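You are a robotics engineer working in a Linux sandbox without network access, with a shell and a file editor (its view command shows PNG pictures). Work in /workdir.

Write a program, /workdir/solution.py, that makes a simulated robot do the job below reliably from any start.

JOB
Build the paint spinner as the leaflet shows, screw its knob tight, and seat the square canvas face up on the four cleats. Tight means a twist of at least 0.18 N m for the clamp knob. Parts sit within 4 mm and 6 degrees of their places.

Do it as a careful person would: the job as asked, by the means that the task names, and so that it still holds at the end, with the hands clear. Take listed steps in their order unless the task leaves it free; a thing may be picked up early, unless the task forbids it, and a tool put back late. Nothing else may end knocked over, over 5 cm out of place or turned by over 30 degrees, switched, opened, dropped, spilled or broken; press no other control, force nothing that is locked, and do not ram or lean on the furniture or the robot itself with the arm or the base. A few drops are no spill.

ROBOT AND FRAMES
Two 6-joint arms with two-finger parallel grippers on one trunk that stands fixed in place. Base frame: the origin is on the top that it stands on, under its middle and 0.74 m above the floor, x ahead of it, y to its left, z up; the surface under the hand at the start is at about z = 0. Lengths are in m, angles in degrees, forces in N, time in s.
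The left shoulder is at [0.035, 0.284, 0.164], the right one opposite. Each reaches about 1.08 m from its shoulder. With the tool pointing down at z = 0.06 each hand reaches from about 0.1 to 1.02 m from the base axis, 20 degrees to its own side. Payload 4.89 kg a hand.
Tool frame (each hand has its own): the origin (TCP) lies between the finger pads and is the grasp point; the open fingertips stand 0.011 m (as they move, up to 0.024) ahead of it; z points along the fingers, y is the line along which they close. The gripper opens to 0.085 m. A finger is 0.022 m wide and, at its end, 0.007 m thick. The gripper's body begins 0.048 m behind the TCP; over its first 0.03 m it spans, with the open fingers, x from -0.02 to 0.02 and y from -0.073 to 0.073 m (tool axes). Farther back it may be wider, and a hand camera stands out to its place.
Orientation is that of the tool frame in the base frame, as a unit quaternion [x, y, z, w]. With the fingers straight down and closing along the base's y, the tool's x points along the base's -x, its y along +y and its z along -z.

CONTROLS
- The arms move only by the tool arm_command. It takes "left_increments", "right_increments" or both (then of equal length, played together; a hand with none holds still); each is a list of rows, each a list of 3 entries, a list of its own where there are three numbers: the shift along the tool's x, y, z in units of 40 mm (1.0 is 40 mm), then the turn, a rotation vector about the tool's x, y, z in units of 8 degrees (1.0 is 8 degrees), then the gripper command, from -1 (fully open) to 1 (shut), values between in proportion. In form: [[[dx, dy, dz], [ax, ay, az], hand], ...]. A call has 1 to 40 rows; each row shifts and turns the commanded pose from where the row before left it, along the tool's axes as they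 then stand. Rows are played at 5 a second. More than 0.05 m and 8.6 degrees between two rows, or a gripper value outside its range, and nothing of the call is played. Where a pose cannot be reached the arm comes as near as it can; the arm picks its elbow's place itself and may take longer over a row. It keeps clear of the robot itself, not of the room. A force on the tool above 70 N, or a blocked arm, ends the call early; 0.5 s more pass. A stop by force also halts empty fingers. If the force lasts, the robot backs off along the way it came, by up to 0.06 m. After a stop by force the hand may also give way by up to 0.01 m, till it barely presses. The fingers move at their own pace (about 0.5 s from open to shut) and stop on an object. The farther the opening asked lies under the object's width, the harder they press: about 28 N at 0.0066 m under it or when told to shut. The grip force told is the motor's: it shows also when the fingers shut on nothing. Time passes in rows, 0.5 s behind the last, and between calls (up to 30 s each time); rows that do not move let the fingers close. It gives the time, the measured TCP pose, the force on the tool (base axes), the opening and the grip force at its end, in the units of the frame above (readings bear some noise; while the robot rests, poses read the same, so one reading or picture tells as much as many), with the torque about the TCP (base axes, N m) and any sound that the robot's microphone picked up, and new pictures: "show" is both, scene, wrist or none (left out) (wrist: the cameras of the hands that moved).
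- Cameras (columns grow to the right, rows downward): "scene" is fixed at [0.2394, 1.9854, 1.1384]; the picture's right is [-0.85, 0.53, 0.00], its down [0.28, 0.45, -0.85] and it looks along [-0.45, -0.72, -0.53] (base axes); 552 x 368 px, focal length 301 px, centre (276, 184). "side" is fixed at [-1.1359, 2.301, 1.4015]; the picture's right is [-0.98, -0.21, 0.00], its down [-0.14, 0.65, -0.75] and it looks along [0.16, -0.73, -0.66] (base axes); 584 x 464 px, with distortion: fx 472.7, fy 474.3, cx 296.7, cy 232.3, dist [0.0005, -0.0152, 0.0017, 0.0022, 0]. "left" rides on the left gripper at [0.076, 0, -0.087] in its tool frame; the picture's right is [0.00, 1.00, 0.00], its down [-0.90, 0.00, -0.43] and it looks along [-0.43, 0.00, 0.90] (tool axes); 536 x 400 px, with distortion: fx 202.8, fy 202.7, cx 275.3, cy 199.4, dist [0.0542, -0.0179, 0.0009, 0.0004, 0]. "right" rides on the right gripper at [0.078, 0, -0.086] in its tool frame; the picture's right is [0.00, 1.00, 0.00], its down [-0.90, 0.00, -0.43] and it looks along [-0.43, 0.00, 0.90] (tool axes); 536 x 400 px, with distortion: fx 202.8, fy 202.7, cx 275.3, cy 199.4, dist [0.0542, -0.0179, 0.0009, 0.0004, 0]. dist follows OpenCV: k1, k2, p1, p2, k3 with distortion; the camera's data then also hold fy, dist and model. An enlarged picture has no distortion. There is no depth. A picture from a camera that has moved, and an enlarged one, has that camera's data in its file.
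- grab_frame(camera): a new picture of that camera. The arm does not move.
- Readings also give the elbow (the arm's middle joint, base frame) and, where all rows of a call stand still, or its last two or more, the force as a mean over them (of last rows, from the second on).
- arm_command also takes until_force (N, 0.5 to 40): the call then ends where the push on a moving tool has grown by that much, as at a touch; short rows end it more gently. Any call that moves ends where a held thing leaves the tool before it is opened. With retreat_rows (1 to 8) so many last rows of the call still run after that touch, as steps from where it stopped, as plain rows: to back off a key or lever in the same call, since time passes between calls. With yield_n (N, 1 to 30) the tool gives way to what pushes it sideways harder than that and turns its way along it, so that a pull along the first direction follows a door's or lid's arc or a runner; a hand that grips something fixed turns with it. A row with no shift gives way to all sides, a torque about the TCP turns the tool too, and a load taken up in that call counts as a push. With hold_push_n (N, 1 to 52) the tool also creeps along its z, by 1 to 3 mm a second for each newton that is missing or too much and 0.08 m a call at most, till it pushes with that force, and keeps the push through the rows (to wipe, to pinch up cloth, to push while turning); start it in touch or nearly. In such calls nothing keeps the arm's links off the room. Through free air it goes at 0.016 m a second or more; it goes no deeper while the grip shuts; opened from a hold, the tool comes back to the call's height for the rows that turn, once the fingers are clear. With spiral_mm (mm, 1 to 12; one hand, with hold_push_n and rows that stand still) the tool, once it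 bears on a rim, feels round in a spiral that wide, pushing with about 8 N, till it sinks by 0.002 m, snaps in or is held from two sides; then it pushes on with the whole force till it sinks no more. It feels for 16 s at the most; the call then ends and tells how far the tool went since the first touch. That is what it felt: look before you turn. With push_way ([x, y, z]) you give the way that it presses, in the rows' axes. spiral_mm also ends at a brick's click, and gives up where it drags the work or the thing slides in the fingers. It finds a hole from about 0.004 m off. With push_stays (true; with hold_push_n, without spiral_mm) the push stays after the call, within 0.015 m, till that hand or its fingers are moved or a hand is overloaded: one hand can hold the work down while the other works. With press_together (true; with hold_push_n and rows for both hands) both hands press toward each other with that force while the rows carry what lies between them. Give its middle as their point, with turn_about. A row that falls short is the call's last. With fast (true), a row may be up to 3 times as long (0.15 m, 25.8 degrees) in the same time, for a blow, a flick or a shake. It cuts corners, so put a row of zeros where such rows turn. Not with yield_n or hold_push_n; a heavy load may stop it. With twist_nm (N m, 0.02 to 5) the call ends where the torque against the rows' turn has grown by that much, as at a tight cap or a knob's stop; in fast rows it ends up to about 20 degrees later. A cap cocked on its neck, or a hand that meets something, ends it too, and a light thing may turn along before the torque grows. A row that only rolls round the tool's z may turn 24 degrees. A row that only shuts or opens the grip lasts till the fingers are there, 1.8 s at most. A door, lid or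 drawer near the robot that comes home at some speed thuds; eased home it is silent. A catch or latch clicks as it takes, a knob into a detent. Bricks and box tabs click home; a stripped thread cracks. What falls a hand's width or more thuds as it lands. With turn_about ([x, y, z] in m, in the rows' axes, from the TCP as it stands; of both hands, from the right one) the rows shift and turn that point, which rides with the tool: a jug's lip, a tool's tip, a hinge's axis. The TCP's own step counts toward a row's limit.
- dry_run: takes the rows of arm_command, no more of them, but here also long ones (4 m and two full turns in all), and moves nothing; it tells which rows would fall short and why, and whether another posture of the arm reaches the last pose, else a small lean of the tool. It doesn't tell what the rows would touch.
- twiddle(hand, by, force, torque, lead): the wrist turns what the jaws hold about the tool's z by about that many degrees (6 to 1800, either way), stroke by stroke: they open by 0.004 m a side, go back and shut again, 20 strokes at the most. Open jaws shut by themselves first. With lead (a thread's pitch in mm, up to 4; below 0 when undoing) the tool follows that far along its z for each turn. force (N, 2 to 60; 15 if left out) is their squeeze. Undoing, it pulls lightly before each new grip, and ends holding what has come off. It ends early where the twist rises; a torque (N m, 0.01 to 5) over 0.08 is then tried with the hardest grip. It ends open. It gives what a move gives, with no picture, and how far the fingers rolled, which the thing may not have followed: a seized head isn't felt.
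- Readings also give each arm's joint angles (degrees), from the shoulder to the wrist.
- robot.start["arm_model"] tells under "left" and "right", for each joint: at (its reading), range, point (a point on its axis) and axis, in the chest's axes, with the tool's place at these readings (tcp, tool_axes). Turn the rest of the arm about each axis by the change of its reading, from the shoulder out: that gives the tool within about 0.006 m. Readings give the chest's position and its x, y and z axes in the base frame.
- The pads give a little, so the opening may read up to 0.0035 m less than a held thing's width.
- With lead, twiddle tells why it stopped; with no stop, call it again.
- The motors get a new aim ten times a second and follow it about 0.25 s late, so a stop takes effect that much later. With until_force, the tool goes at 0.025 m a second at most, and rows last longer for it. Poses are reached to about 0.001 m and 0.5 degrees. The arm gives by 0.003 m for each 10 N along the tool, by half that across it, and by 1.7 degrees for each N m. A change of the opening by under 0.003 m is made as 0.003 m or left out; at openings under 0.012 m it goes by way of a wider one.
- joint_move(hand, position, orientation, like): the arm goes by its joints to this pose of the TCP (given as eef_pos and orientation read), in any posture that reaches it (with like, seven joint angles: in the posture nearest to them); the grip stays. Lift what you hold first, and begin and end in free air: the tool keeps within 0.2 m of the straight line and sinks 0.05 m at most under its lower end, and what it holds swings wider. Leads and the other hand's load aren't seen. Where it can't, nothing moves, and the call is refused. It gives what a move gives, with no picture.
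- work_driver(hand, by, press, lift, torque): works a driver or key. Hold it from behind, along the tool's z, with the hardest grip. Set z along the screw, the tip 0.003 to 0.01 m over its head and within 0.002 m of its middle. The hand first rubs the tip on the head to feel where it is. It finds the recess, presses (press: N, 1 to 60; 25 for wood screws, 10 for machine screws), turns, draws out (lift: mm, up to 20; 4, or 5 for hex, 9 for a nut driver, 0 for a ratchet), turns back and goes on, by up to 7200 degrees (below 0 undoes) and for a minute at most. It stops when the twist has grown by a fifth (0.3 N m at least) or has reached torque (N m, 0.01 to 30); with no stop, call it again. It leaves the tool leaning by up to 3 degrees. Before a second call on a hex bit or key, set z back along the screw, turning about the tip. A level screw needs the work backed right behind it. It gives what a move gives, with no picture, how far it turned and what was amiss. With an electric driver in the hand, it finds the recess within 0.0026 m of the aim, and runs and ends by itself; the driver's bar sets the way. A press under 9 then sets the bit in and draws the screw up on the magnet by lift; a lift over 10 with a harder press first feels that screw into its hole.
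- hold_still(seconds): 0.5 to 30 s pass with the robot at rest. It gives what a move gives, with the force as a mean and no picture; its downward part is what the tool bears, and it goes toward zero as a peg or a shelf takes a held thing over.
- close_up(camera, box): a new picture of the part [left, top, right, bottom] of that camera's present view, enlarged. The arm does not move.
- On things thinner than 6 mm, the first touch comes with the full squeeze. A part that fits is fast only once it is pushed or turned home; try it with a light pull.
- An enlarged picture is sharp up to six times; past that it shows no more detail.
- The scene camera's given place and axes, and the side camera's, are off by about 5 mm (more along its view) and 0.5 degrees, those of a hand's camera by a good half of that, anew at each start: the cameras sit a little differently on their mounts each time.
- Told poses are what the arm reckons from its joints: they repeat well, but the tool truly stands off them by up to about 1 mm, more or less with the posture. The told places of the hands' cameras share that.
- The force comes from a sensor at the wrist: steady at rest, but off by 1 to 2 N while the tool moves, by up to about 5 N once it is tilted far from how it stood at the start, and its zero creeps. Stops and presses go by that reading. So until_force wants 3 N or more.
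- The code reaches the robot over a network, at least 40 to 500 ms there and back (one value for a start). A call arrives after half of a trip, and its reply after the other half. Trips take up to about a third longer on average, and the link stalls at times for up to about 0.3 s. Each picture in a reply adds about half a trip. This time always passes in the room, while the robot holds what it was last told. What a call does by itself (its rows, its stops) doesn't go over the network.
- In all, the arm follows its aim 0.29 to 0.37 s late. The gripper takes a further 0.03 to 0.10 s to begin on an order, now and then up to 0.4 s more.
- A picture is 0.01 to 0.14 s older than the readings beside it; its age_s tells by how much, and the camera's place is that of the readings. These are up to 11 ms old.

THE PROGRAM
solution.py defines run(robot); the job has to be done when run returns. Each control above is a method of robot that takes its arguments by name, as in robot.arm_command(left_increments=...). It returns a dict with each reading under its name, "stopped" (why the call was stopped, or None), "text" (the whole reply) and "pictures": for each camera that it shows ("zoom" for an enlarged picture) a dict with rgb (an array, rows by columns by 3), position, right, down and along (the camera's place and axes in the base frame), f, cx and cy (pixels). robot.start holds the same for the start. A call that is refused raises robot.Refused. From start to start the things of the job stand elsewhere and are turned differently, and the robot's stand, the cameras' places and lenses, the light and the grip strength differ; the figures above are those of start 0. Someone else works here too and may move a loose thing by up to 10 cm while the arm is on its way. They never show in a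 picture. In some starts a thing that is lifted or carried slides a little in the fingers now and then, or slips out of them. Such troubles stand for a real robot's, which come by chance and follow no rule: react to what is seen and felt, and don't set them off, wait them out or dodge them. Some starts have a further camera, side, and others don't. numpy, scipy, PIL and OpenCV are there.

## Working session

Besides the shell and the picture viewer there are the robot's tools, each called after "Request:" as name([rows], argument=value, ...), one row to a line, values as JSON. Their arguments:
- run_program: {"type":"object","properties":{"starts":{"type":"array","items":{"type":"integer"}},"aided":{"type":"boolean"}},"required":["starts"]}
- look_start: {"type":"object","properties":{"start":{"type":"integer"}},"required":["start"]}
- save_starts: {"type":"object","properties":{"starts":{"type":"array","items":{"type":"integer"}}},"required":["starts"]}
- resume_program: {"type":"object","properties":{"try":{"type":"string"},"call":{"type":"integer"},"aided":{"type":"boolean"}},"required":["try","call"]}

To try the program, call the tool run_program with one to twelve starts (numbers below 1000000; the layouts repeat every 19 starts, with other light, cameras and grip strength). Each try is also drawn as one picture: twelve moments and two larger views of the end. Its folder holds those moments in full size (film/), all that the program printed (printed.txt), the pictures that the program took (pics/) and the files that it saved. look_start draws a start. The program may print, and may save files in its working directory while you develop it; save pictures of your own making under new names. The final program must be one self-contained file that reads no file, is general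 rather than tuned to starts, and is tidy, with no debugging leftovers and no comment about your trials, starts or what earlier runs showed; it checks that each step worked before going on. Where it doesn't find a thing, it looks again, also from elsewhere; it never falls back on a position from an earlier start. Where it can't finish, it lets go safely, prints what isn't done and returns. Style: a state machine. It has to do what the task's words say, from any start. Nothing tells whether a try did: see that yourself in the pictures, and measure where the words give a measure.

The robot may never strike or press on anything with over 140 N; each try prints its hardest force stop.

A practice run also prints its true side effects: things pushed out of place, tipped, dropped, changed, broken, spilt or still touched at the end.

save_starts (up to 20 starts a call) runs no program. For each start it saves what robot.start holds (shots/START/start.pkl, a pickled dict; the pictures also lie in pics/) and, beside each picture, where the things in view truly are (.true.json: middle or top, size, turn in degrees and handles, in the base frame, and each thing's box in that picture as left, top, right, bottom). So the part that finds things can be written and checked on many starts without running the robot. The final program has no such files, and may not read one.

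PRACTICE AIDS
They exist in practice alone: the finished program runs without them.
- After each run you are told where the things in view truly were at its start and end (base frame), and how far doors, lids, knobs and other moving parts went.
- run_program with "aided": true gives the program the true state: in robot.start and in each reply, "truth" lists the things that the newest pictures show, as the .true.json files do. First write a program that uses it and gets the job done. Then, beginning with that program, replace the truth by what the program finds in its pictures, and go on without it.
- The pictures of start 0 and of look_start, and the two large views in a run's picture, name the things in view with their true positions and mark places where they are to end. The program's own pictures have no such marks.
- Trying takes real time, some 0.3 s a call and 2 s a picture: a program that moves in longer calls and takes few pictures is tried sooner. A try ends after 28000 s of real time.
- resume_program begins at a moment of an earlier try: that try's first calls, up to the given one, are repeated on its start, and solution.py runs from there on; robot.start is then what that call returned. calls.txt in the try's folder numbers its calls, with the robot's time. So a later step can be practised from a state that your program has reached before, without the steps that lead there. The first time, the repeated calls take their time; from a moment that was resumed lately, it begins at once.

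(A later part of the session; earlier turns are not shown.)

```bash
cd /workdir; ls; cat build.sh; wc -l src/*.py; awk 'length>120' src/*.py
```

```text
build.sh
dev
keep
pics
runs
shots
solution.py
src
start0
tools
#!/bin/sh
# ./build.sh [dev] [extra files]
cd /workdir
if [ "$1" = dev ]; then shift; cat src/*.py dev/rec.py dev/trace.py "$@" > solution.py; else cat src/*.py > solution.py; fi
python3 -c "import ast;ast.parse(open('solution.py').read())" && wc -l solution.py
   138 src/a_head.py
   277 src/b_arm.py
   139 src/c_cam.py
   249 src/d_shapes.py
   117 src/e_fit.py
   327 src/f_scene.py
   473 src/g_plan.py
   306 src/h_pilot.py
   565 src/i_job.py
  2591 total
```

```bash
cd /workdir; export OMP_NUM_THREADS=1 OPENBLAS_NUM_THREADS=1; ./build.sh; (time python3 dev/sim.py 0-9 > /tmp/sim_a.txt 2>&1 &) ; time python3 dev/sim.py 10-18 > /tmp/sim_b.txt 2>&1; sleep 20; tail -30 /tmp/sim_a.txt; tail -30 /tmp/sim_b.txt
```

```text
2591 solution.py
0 ok t650 cpu18 ['detour cleat'] 
5 ok t634 cpu16 ['detour cleat'] 
clean 8 of 10 time,cpu [612.75  14.5 ]
10 ok t600 cpu17 ['detour cleat'] 
14 ok t651 cpu28 ['canvas APPROACH: there is no free way to the spinner for both hands x2'] 
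clean 7 of 9 time,cpu [610.2857  16.2857]
real	2m38.697s
user	2m35.559s
sys	0m0.111s

real	2m43.045s
user	2m43.268s
sys	0m0.126s
```

```bash
cd /workdir; cat src/i_job.py
```

```text
# ------------------------------------------------------------------------------------------- the job

class Step:
    """One step of the leaflet, with its lengths given in millimetres."""

    def __init__(self, words, shape, height, entry=0.0, fall=0.0, yaw=0.0, out=0.0):
        self.words, self.shape = words, shape
        self.seat = upright((height * UP + out * heading(yaw)) * MM, yaw)   # in the spinner's frame
        self.entry = entry * MM     # how far above its seat the part first meets the spinner
        self.fall = fall * MM       # how far above its seat it is let go, where it must not be pressed


TIGHTENING = Step("screw the knob tight", KNOB, 82)
LEAFLET = [Step("slide the bearing onto the spindle", BEARING, 24, 32),
           Step("set the hub on the bearing", HUB, 34, 22),
           Step("lay the lower arm into the hub", LOWER_ARM, 66, 27.5),
           Step("lay the upper arm across it", UPPER_ARM, 66, 27.5, yaw=90),
           Step("put the washer on the stud", WASHER, 78, 15.5, fall=3.5),
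           Step("start the knob on the stud", KNOB, 90.3, 3.2),
           TIGHTENING,
           *[Step("put in a cleat", CLEAT, 67, 11, fall=2.5, yaw=yaw, out=ARM_HOLES[1]) for yaw in (0, 180, 90, 270)],
           Step("seat the canvas", CANVAS, 104.6, 10.5, yaw=45)]
KNOB_TORQUE = 0.3                   # N m, well over the 0.18 that count as tight
KNOB_TRAVEL = 10 * MM               # the fingers follow the knob down no farther than this
LIGHT_TOUCH, FIRM_PUSH = 1.3, 9     # N
ARM_GIVE = 0.3 * MM                 # for each newton along the tool
CROSS_LOAD = (1.0, 1.0, 0.4)        # N; more tips the cross, which may throw the cleats out as it rocks back
LEAST_BITE = 4.5 * MM               # the fingertips must reach so far below a part's top to hold it
SEAT_LEEWAY = 4 * MM                # a touch so near the reckoned height is taken for the seat
PIN_AIMS = ((0.5, 0), (1, 1), (1, -1))      # mm outward and along; a pin sticks most on its hole's inner rim
NUDGES = ((0, 0, 0), (0, 1, 0), (0, -1, 0), (1, 0, 0), (-1, 0, 0), (0, 0, 2), (0, 0, -2),    # mm, mm, degrees
          (1, 1, 0), (-1, 1, 0), (-1, -1, 0), (1, -1, 0))
MOST_TROUBLES = 12                  # at one step
MOST_FUMBLES = 3                    # in one grip, before the part is laid down and taken anew


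class State(enum.Enum):
    START = enum.auto()
    CALIBRATE = enum.auto()
    SURVEY = enum.auto()
    DECIDE = enum.auto()
    PLAN = enum.auto()
    APPROACH = enum.auto()
    GRASP = enum.auto()
    SET_ASIDE = enum.auto()
    CARRY = enum.auto()
    INSERT = enum.auto()
    CHECK = enum.auto()
    TIGHTEN = enum.auto()
    HOIST = enum.auto()
    AUDIT = enum.auto()
    RECOVER = enum.auto()
    FINISH = enum.auto()
    GIVE_UP = enum.auto()
    END = enum.auto()


class Job:
    """The state machine: each state is the method of its name, which gives the next state."""

    def __init__(self, robot):
        self.rig, self.scene = Rig(robot), Scene()
        self.pilot = Pilot(self.scene)
        self.lookout = Lookout(self.rig, self.scene, self.pilot)
        self.uncalibrated = list(self.rig.arms)
        self.views = []             # wide views that have not yet been searched for the parts
        self.done = set()           # the steps of the leaflet that have been seen to be done
        self.in_doubt = False       # whether the spinner may have changed since it was last seen
        self.troubles = collections.Counter()   # for each count of steps done
        self.fumbles = 0
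        self.shunned = []           # the grasps that have been tried at this step
        self.moved = set()          # the parts that have been laid down elsewhere
        self.detour = False         # whether the part must first be laid down in a freer place
        self.step = self.part = self.origin = self.arm = self.grasp_plan = self.pick = self.put = None

    def run(self):
        state = State.START
        while state is not State.END:
            try:
                state = getattr(self, state.name.lower())()
            except Exception as trouble:    # whatever went wrong, the job must end with the hands empty and clear
                print(f"{state.name}: {trouble if isinstance(trouble, Trouble) else repr(trouble)}")
                state = State.RECOVER

    # What the states share

    @property
    def to_do(self):
        return [step for step in LEAFLET if step not in self.done]

    @property
    def shape(self):
        """The shape of the part that is due, or of the last one."""
        return (self.to_do + LEAFLET[-1:])[0].shape

    @property
    def open_steps(self):
        """The steps that this part can do; a cleat may take any free hole."""
        return [step for step in self.to_do if step.shape is self.shape and step is not TIGHTENING]

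    @property
    def candidates(self):
        return [part for part in self.scene.known(*self.scene.seats) if part.shape is self.shape]

    @property
    def setbacks(self):
        return self.troubles[len(self.done)]

    @property
    def holding(self):
        return any(arm.load for arm in self.rig.arms)

    @property
    def rise(self):
        return {CANVAS: 0.04, CLEAT: 0.032}.get(self.part.shape, 0.07)

    @property
    def watcher(self):
        """The hand whose camera guides the part; its own would see the canvas only edge on."""
        return self.arm.other if self.part.shape is CANVAS and not self.detour else self.arm

    def goals(self, steps):
        """The poses in which the part may be let go."""
        return [self.scene.spinner @ step.seat @ upright(step.fall * UP, yaw)
                for step in steps for yaw in range(0, 360, step.shape.symmetry or 15)]

    def spare_places(self, as_it_is):
        """Poses in which the part can be laid down, in its present attitude or in the one that suits it best."""
        part, axis = self.part, self.part.pose[:3, 2]
        if part.shape is CANVAS:
            attitudes = [place[:3, :3] for place in quarter_turns(RACK) if is_face_down(part.pose)]
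        else:
            rest = turn(80 * unit(np.cross(UP, axis + (1e-6, 0, 0)))) @ UP if part.shape is CLEAT else UP
            attitudes = [swing(axis, axis if as_it_is else rest) @ part.pose[:3, :3]]
        return [shifted(place, 0.002 * UP)
                for attitude in attitudes for place in self.scene.spare_places(part, attitude)]

    def canvas_routes(self):
        """The routes that bring the canvas over the spinner and the other hand to where it can watch."""
        for post in Planner(self.scene, self.part).watch_posts(self.put)[:4]:
            routes = self.pilot.routes_for_both(self.put.hover, post)
            if routes:
                return routes
        self.shunned.append((self.arm, self.put.there.tool))
        raise Trouble("there is no free way to the spinner for both hands")

    def let_go(self, opening):
        arm = self.arm
        arm.load = None
        arm.jaws(opening)
        canvas = self.part.shape is CANVAS
        out = arm.aim @ pose(-SIDEWAYS_EXIT * canvas * UP)
        arm.glide(out, out, shifted(out, (0.04 if canvas else 0.07) * UP), step=0.015)

    def verify(self, arm, part, step):
        """Looks whether the part sits as the step asks, and if so counts the step as done."""
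        if self.lookout.is_seated(arm, part, step.seat):
            self.scene.build_in(part, step.seat)
            self.done.add(step)
        return step in self.done

    def strike_off(self, part):
        """Counts the part as not built in."""
        seat = self.scene.seats.pop(part, None)
        self.done -= {step for step in LEAFLET if step.seat is seat}

    # The states

    def start(self):
        for arm in self.rig.arms:
            arm.glide(self.lookout.overhead(arm), step=0.04)
        return State.DECIDE

    def decide(self):
        if self.uncalibrated:
            return State.CALIBRATE
        if self.scene.lost:
            return State.SURVEY
        if self.holding and (self.detour or self.fumbles >= MOST_FUMBLES or self.part.shape is not self.shape):
            return State.SET_ASIDE
        if self.scene.buried and not self.holding:
            return self.fetch(self.scene.canvas)
        if self.in_doubt:
            return State.AUDIT
        if self.holding:
            return State.CARRY
        if not self.to_do:
            return State.FINISH
        if self.to_do[0] is TIGHTENING:
            return State.TIGHTEN
        return self.fetch(self.candidates[0]) if self.candidates else State.SURVEY

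    @staticmethod
    def fetch(part):
        """A canvas that lies face up is too wide for one hand."""
        return State.HOIST if part.shape is CANVAS and is_face_up(part.pose) else State.PLAN

    def calibrate(self):
        scene = self.scene
        self.views = self.lookout.sweep(LOOKOUTS + FURTHER_LOOKOUTS * bool(self.troubles))
        for arm in self.rig.arms:
            arm.camera.balance(self.views)
        scene.find_board(self.views)
        scene.find(self.views, [scene.foot, scene.canvas])
        if scene.foot.pose is None:
            raise Trouble("the foot was not found")
        self.pilot.choose_parks(self.rig.arms)
        while self.uncalibrated:
            self.lookout.calibrate(self.uncalibrated[0])
            self.uncalibrated.pop(0)
        scene.find_board(self.views)
        return State.SURVEY

    def survey(self):
        scene, held = self.scene, [arm.load for arm in self.rig.arms]
        self.in_doubt |= scene.lost
        views, self.views = self.views or self.lookout.sweep(LOOKOUTS), []
        if self.setbacks > 2 or not scene.take_stock(views, held):
            self.in_doubt |= not scene.take_stock(views + self.lookout.sweep(FURTHER_LOOKOUTS), held)
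        scene.lost = False
        if scene.canvas in self.candidates and not self.holding and abs(tilt_of(scene.canvas.pose) - 90) < 20:
            self.lookout.inspect_standing_canvas()
        if self.open_steps and not self.candidates or scene.canvas.pose is None:
            raise Trouble("not found: " + ", ".join(part.name for part in scene.parts if part.pose is None))
        return State.DECIDE

    def plan(self):
        scene = self.scene
        if self.shape is HUB:
            scene.place_spinner(upright(scene.spinner[:3, 3], scene.freest_yaw()))
        for way, dearest in (("direct", 6), ("direct", 11), ("aside", 20), ("direct", np.inf), ("pinch", np.inf)):
            for self.part in sorted(self.candidates, key=lambda part: tilt_of(part.pose) > 45):
                if way == "aside" and self.part in self.moved:
                    continue
                self.detour = way != "direct"
                goals = self.spare_places(as_it_is=way == "pinch") if self.detour else self.goals(self.open_steps)
                choice = pinches(self.part) if way == "pinch" else grasps(self.part)
                plan = Planner(scene, self.part, self.shunned).transfer(choice, goals, self.rise, dearest)
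                if plan:
                    self.grasp_plan, self.pick, self.put = plan
                    self.arm = self.pick.there.arm
                    self.shunned.append((self.arm, self.pick.there.tool))
                    return State.APPROACH
        self.part.pose = None
        raise Trouble(f"there is no way to take hold of the {self.part.name}")

    def approach(self):
        arm, pick = self.arm, self.pick
        if self.watcher is not arm:
            self.lookout.locate(self.lookout.overlook(Planner(self.scene, self.part).watch_posts(self.put)))
        arm.jaws(pick.opening)
        if not self.pilot.go(pick.hover, (pick.there, self.put.hover, self.put.there)):
            self.pilot.travel(pick.hover, pick.there)
        if not self.lookout.inspect(arm, self.part):
            raise Trouble(f"the {self.part.name} is not where it was")
        if not is_near(pick.there.tool, self.part.pose @ self.grasp_plan.tool, 0.004, 7 + min(2 * self.setbacks, 6)):
            self.shunned.pop()
            raise Trouble(f"the {self.part.name} lies otherwise than it seemed to")
        if self.watcher is not arm:
            with arm.as_if_holding(self.part, inverse(self.grasp_plan.tool)):
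                self.canvas_routes()
        return State.GRASP

    def grasp(self):
        arm, part, pick = self.arm, self.part, self.pick
        there = part.pose @ self.grasp_plan.tool
        bite = part.corners[:, 2].max() - fingers_at(there, self.grasp_plan.width).corners[:, 2].min()
        there = shifted(there, min(bite - LEAST_BITE, 0) * UP)
        hover = shifted(there, pick.hover.tool[:3, 3] - pick.there.tool[:3, 3])
        arm.settle(hover)
        if arm.move(there, step=0.004, until_force=5) and norm(arm.tool[:3, 3] - there[:3, 3]) > 0.002:
            arm.glide(hover, step=0.015)
            raise Trouble(f"the fingers met something on their way to the {part.name}")
        arm.jaws(0.0)
        if abs(arm.width + 0.001 - self.grasp_plan.width) > self.grasp_plan.leeway:
            arm.jaws(pick.opening)
            arm.glide(hover, step=0.015)
            raise Trouble(f"the fingers did not close on the {part.name} as they should")
        arm.load, arm.grip, self.fumbles = part, inverse(arm.tool) @ part.pose, 0
        self.origin = part.pose
        if arm.move(Posture.of(arm).lifted(0.014), hover, step=0.005, until_force=12):
            arm.move(there, step=0.005, until_force=12)
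            arm.load = None
            arm.jaws(pick.opening)
            arm.glide(hover, step=0.015)
            raise Trouble(f"the {part.name} is caught on something")
        return State.DECIDE

    def set_aside(self):
        arm, part, planner = self.arm, self.part, Planner(self.scene, self.part)
        choices = [self.spare_places(as_it_is) for as_it_is in (self.grasp_plan.leeway > 0.003, True)]
        for goals in filter(None, choices + [[shifted(self.origin, 0.002 * UP)]]):
            put = planner.put(arm, arm.grip, arm.width, goals, self.rise)
            if put and self.pilot.go(put.hover, [put.there]):
                if part.shape is CANVAS and not self.feel_in(shifted(put.there.tool, 0.017 * UP)):
                    arm.glide(put.hover.tool, step=0.015)
                    break
                depth = arm.aim[2, 3] - put.there.tool[2, 3] + 0.006
                arm.move(shifted(arm.aim, -depth * UP), step=0.003, until_force=4)
                self.let_go(put.opening)
                part.pose = self.scene.resting(part.shape, part.pose[:3, :3], part.middle)
                if part.shape is CANVAS:
                    part.pose = edge_up(part.pose)
                else:
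                    self.moved.add(part)
                return State.RECOVER
        raise Trouble(f"there is no place to lay the {part.name} down")

    def carry(self):
        arm, planner = self.arm, Planner(self.scene, self.part, self.shunned)
        if self.watcher is arm:
            self.lookout.gauge(arm, arm)
        self.put = planner.put(arm, arm.grip, arm.width, self.goals(self.open_steps), self.rise)
        if not self.put:
            return State.SET_ASIDE
        if self.watcher is arm:
            self.pilot.travel(self.put.hover, self.put.there)
        else:
            self.pilot.follow(self.canvas_routes())
        return State.INSERT

    def insert(self):
        scene, arm, part, before = self.scene, self.arm, self.part, self.scene.spinner
        self.lookout.locate(self.watcher)
        if scene.covered and is_near(before, scene.spinner, 0.003, 3):
            scene.place_spinner(before)     # what was measured with the whole cross in view is more exact
        self.lookout.gauge(arm, self.watcher)
        step = self.step = min(self.open_steps, key=lambda step: norm((scene.spinner @ step.seat - part.pose)[:2, 3]))
        goal = most_like(part.shape, self.goals([step])[0], part.pose)
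        if angle_between(part.pose[:3, 2], UP) > 8:
            raise Trouble(f"the {part.name} does not lie right way up in the fingers")
        if part.shape is CLEAT:
            aside = (scene.spinner @ step.seat)[:3, :2] @ PIN_AIMS[self.fumbles % len(PIN_AIMS)] * MM
            goal = shifted(self.lookout.find_hole(arm, goal), aside)
        there = goal @ inverse(arm.grip)
        arm.settle(shifted(there, (step.entry - step.fall + 0.003) * UP))
        self.in_doubt = True
        if not {CLEAT: self.pin_in, CANVAS: self.lay_on}.get(part.shape, self.feel_in)(there):
            self.in_doubt = part.shape is CANVAS
            arm.glide(shifted(arm.aim, step.entry * UP), step=0.002)
            arm.glide(shifted(there, self.rise * UP), step=0.015)
            raise Trouble(f"the {part.name} did not go onto its seat")
        self.let_go(self.put.opening)
        return State.CHECK

    def feel_in(self, home):
        """Lowers the held part till it bears, nudging it where it catches; tells whether the tool got home."""
        arm, goal = self.arm, home @ self.arm.grip
        frame, free = upright(goal[:3, 3], yaw_of(goal)), arm.force
        leeway = 0.005 if self.part.shape is WASHER else 0.0015      # the washer slides down the rest by itself
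        for x, y, spin in NUDGES:
            there = frame @ upright((x * MM, y * MM, 0), spin) @ inverse(frame) @ home
            relief = ARM_GIVE * max((arm.force - free)[2] - FIRM_PUSH, 0)
            arm.move(shifted(there, UP * (arm.aim[2, 3] + relief - there[2, 3])))
            arm.aim = shifted(arm.aim, -relief * UP)    # that only eased the push, and the tool stayed
            arm.move(there, step=0.002, until_force=FIRM_PUSH, yield_n=1.5)
            if arm.tool[2, 3] - there[2, 3] < leeway:
                return True
        return False

    @staticmethod
    def ease_down(arm, height):
        """Lowers the tool bit by bit to this height, or till it touches; gives the force in free air."""
        forces = [arm.feel(arm.aim)] * 3
        for _ in range(round((arm.tool[2, 3] - height) / MM)):
            forces.append(arm.feel(shifted(arm.aim, -MM * UP)))
            if (forces[-1] - np.mean(forces[-5:-2], axis=0))[2] > LIGHT_TOUCH:
                break
        return np.mean(forces[2:6], axis=0)

    def pin_in(self, there):
        """Lowers a cleat into its hole and takes its load off the cross; tells whether it went in."""
        arm = self.arm
        free = self.ease_down(arm, there[2, 3])
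        if arm.tool[2, 3] - there[2, 3] > 0.002:
            return False
        for _ in range(2):
            load = arm.force - free
            relief = np.sign(load) * (np.r_[np.abs(load[:2]), load[2]] > CROSS_LOAD)
            if relief.any():
                arm.feel(shifted(arm.aim, MM * relief))
        return True

    def lay_on(self, there):
        """Lowers the canvas till the cleats bear it; tells whether that is on their shoulders."""
        self.ease_down(self.arm, there[2, 3] - SEAT_LEEWAY)
        return self.arm.tool[2, 3] - there[2, 3] < SEAT_LEEWAY

    def check(self):
        if self.part.shape is not CANVAS:
            self.lookout.locate(self.watcher)
        if not self.verify(self.watcher, self.part, self.step):
            raise Trouble(f"the {self.part.name} does not sit in its place")
        self.shunned = []
        self.in_doubt = self.shape is CANVAS    # the cleats are counted over before and after it goes on
        return State.DECIDE

    def tighten(self):
        scene = self.scene
        for worker, helper in Planner(scene, None).stations()[:6]:
            for reach in (worker, helper):
                reach.there.arm.jaws(reach.opening)
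            if self.pilot.follow(self.pilot.routes_for_both(worker.hover, helper.hover)):
                break
        else:
            raise Trouble("there is no room for both hands at the spinner")
        arm, before = worker.there.arm, scene.spinner
        self.lookout.locate(arm)
        change = scene.spinner @ inverse(before)
        self.in_doubt = True
        try:
            arm.other.settle(change @ helper.hover.tool)
            if arm.other.move(change @ helper.there.tool, step=0.004, until_force=4):
                raise Trouble("the hand that is to hold the cross met something")
            arm.other.jaws(0.028)
            arm.settle(change @ worker.there.tool)
            tight = self.screw(arm)
        finally:
            for reach in (worker, helper):
                hand = reach.there.arm
                hand.jaws(reach.opening)
                hand.glide(shifted(hand.aim, reach.hover.tool[:3, 3] - reach.there.tool[:3, 3]), step=0.015)
        self.lookout.locate(arm)
        if not (tight and self.verify(arm, scene.knob, TIGHTENING)):
            raise Trouble("the knob is not screwed down tight")
        self.in_doubt = False
        return State.DECIDE

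    def screw(self, arm):
        """Turns the knob down, stroke by stroke; tells whether the twist rose to the torque wanted."""
        lowest = arm.tool[2, 3] - KNOB_TRAVEL
        for _ in range(5):
            angle = float(np.clip(360 * (arm.tool[2, 3] - lowest) / (THREAD_PITCH * MM), 30, 1800))
            reply = self.rig.call("twiddle", hand=arm.name, by=angle, lead=THREAD_PITCH, torque=KNOB_TORQUE)
            arm.aim, arm.opening = arm.tool, arm.width
            if "torque asked for" in (reply["stopped"] or ""):
                return True
        return False

    def hoist(self):
        """Carries a face-up canvas between both hands: off the spinner if it lies on it, else onto the cleats."""
        scene, canvas, planner = self.scene, self.scene.canvas, Planner(self.scene, self.scene.canvas)
        for arm in self.rig.arms:
            arm.jaws(0.0)
        goals = scene.spare_places(canvas, np.eye(3), 15) if scene.buried else self.goals(self.open_steps)
        for pair, waypoints in itertools.islice(planner.hoists(goals), 12):
            hovers = planner.pair_postures(pair, pair.aim @ CLASP_HOVER, CLASP_OPEN)
            if self.pilot.follow(self.pilot.routes_for_both(*hovers)):
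                break
        else:
            canvas.pose = None
            raise Trouble("there is no room for both hands at the canvas")
        grip = inverse(pair.aim) @ canvas.pose
        if not (self.lookout.inspect_fallen_canvas(self.rig.arms) and is_near(pair.aim @ grip, canvas.pose, 0.005, 4)):
            raise Trouble("the canvas lies otherwise than it seemed to")
        there, canvas.pose, self.in_doubt = canvas.pose @ inverse(grip), None, True
        pair.aim = pair.aim @ CLASP_HOVER
        try:
            self.carry_between(pair, there, waypoints)
        finally:
            pair.spread_to(CLASP_OPEN)
            pair.glide(pair.aim @ CLASP_HOVER, step=0.015)
        return State.RECOVER

    def carry_between(self, pair, there, waypoints):
        """Comes down beside the canvas, clasps it, and carries it along the waypoints till it bears at the last."""
        pair.glide(there @ pose(-0.03 * UP), step=0.015)
        if pair.move(there, step=0.004, until_force=5):
            raise Trouble("the fingers met something beside the canvas")
        pair.spread_to(CLASP_SHUT)
        for waypoint in waypoints[:-1]:
            if pair.squeeze < 4:
                raise Trouble("the canvas is not held between the hands")
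            pair.glide(waypoint, waypoint, waypoint)
        self.ease_down(pair, waypoints[-1][2, 3] - SEAT_LEEWAY)

    def audit(self):
        """Looks the spinner over, for the part that is due and for the cleats."""
        scene, shape = self.scene, CLEAT if self.shape is CANVAS else self.shape
        arm = self.lookout.overlook(Planner(scene, None).overlooks[self.setbacks::3])
        if shape is CLEAT:
            arm = self.count_over(arm, CANVAS)
            if scene.canvas.pose is None:
                return State.SURVEY
        perhaps_there = [Thing(shape, scene.spinner @ step.seat) for step in self.to_do if step.shape is shape]
        self.lookout.locate(arm, *perhaps_there)
        if scene.covered:
            for cleat in self.lookout.missing_cleats():
                self.strike_off(cleat)
                cleat.pose = None
            if self.to_do:
                self.strike_off(scene.canvas)
        else:
            self.count_over(arm, shape)
        self.in_doubt = False
        return State.DECIDE

    def count_over(self, arm, shape):
        """Finds out anew which parts of this shape are built in, with a second look from elsewhere if one seems
        to be gone; gives the arm that looked last."""
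        scene = self.scene
        steps = [step for step in LEAFLET if step.shape is shape and step is not TIGHTENING]
        seats = [(scene.spinner @ step.seat)[:3, 3] for step in steps]
        parts = [part for part in scene.parts if part.shape is shape and part is not arm.other.load
                 and (part.pose is None or cdist([part.pose[:3, 3]], seats).min() < 0.035)]
        done_before = set(self.done)
        for part in parts:
            self.strike_off(part)
        self.share_out(arm, parts, steps)
        if done_before - self.done:
            eye = Posture.of(arm).eye
            posts = [post for post in Planner(scene, None).overlooks if norm(post.eye - eye) > 0.12]
            arm = self.lookout.overlook(posts + [Posture.of(arm)])
            self.share_out(arm, parts, steps)
        return arm

    def share_out(self, arm, parts, steps):
        """Looks at the seat of each of these steps that is not done, for one of the parts that are not built in."""
        loose = [part for part in parts if part not in self.scene.seats]
        for part in loose:
            part.pose = None
        for step in steps:
            unplaced = [part for part in loose if part.pose is None]
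            if unplaced and step not in self.done:
                self.verify(arm, unplaced[0], step)

    def recover(self):
        self.troubles[len(self.done)] += 1
        self.fumbles += 1
        if self.setbacks > MOST_TROUBLES:
            return State.GIVE_UP
        if self.holding:
            self.rig.call("hold_still", seconds=1.0)
            if self.arm.width < 0.004:
                self.arm.load = self.part.pose = None
                self.in_doubt = True
        if self.arm:
            self.pilot.make_way(self.arm.other, Posture.of(self.arm).spheres, 0.04)
        return State.DECIDE

    def finish(self):
        for arm in self.rig.arms:
            self.pilot.park(arm)
        print("The spinner is built, its knob is tight and the canvas is seated.")
        return State.END

    def give_up(self):
            if self.holding:
                self.set_aside()
            if self.holding:
                self.arm.move(shifted(self.arm.aim, -self.arm.aim[2, 3] * UP), step=0.005, until_force=4)
                self.let_go(self.arm.width + 0.01)
        for arm in self.rig.arms:
                self.pilot.park(arm)
        print("Not done:", "; ".join(step.words for step in self.to_do) or "the last check of the finished spinner")
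        return State.END


def run(robot):
    Job(robot).run()
```

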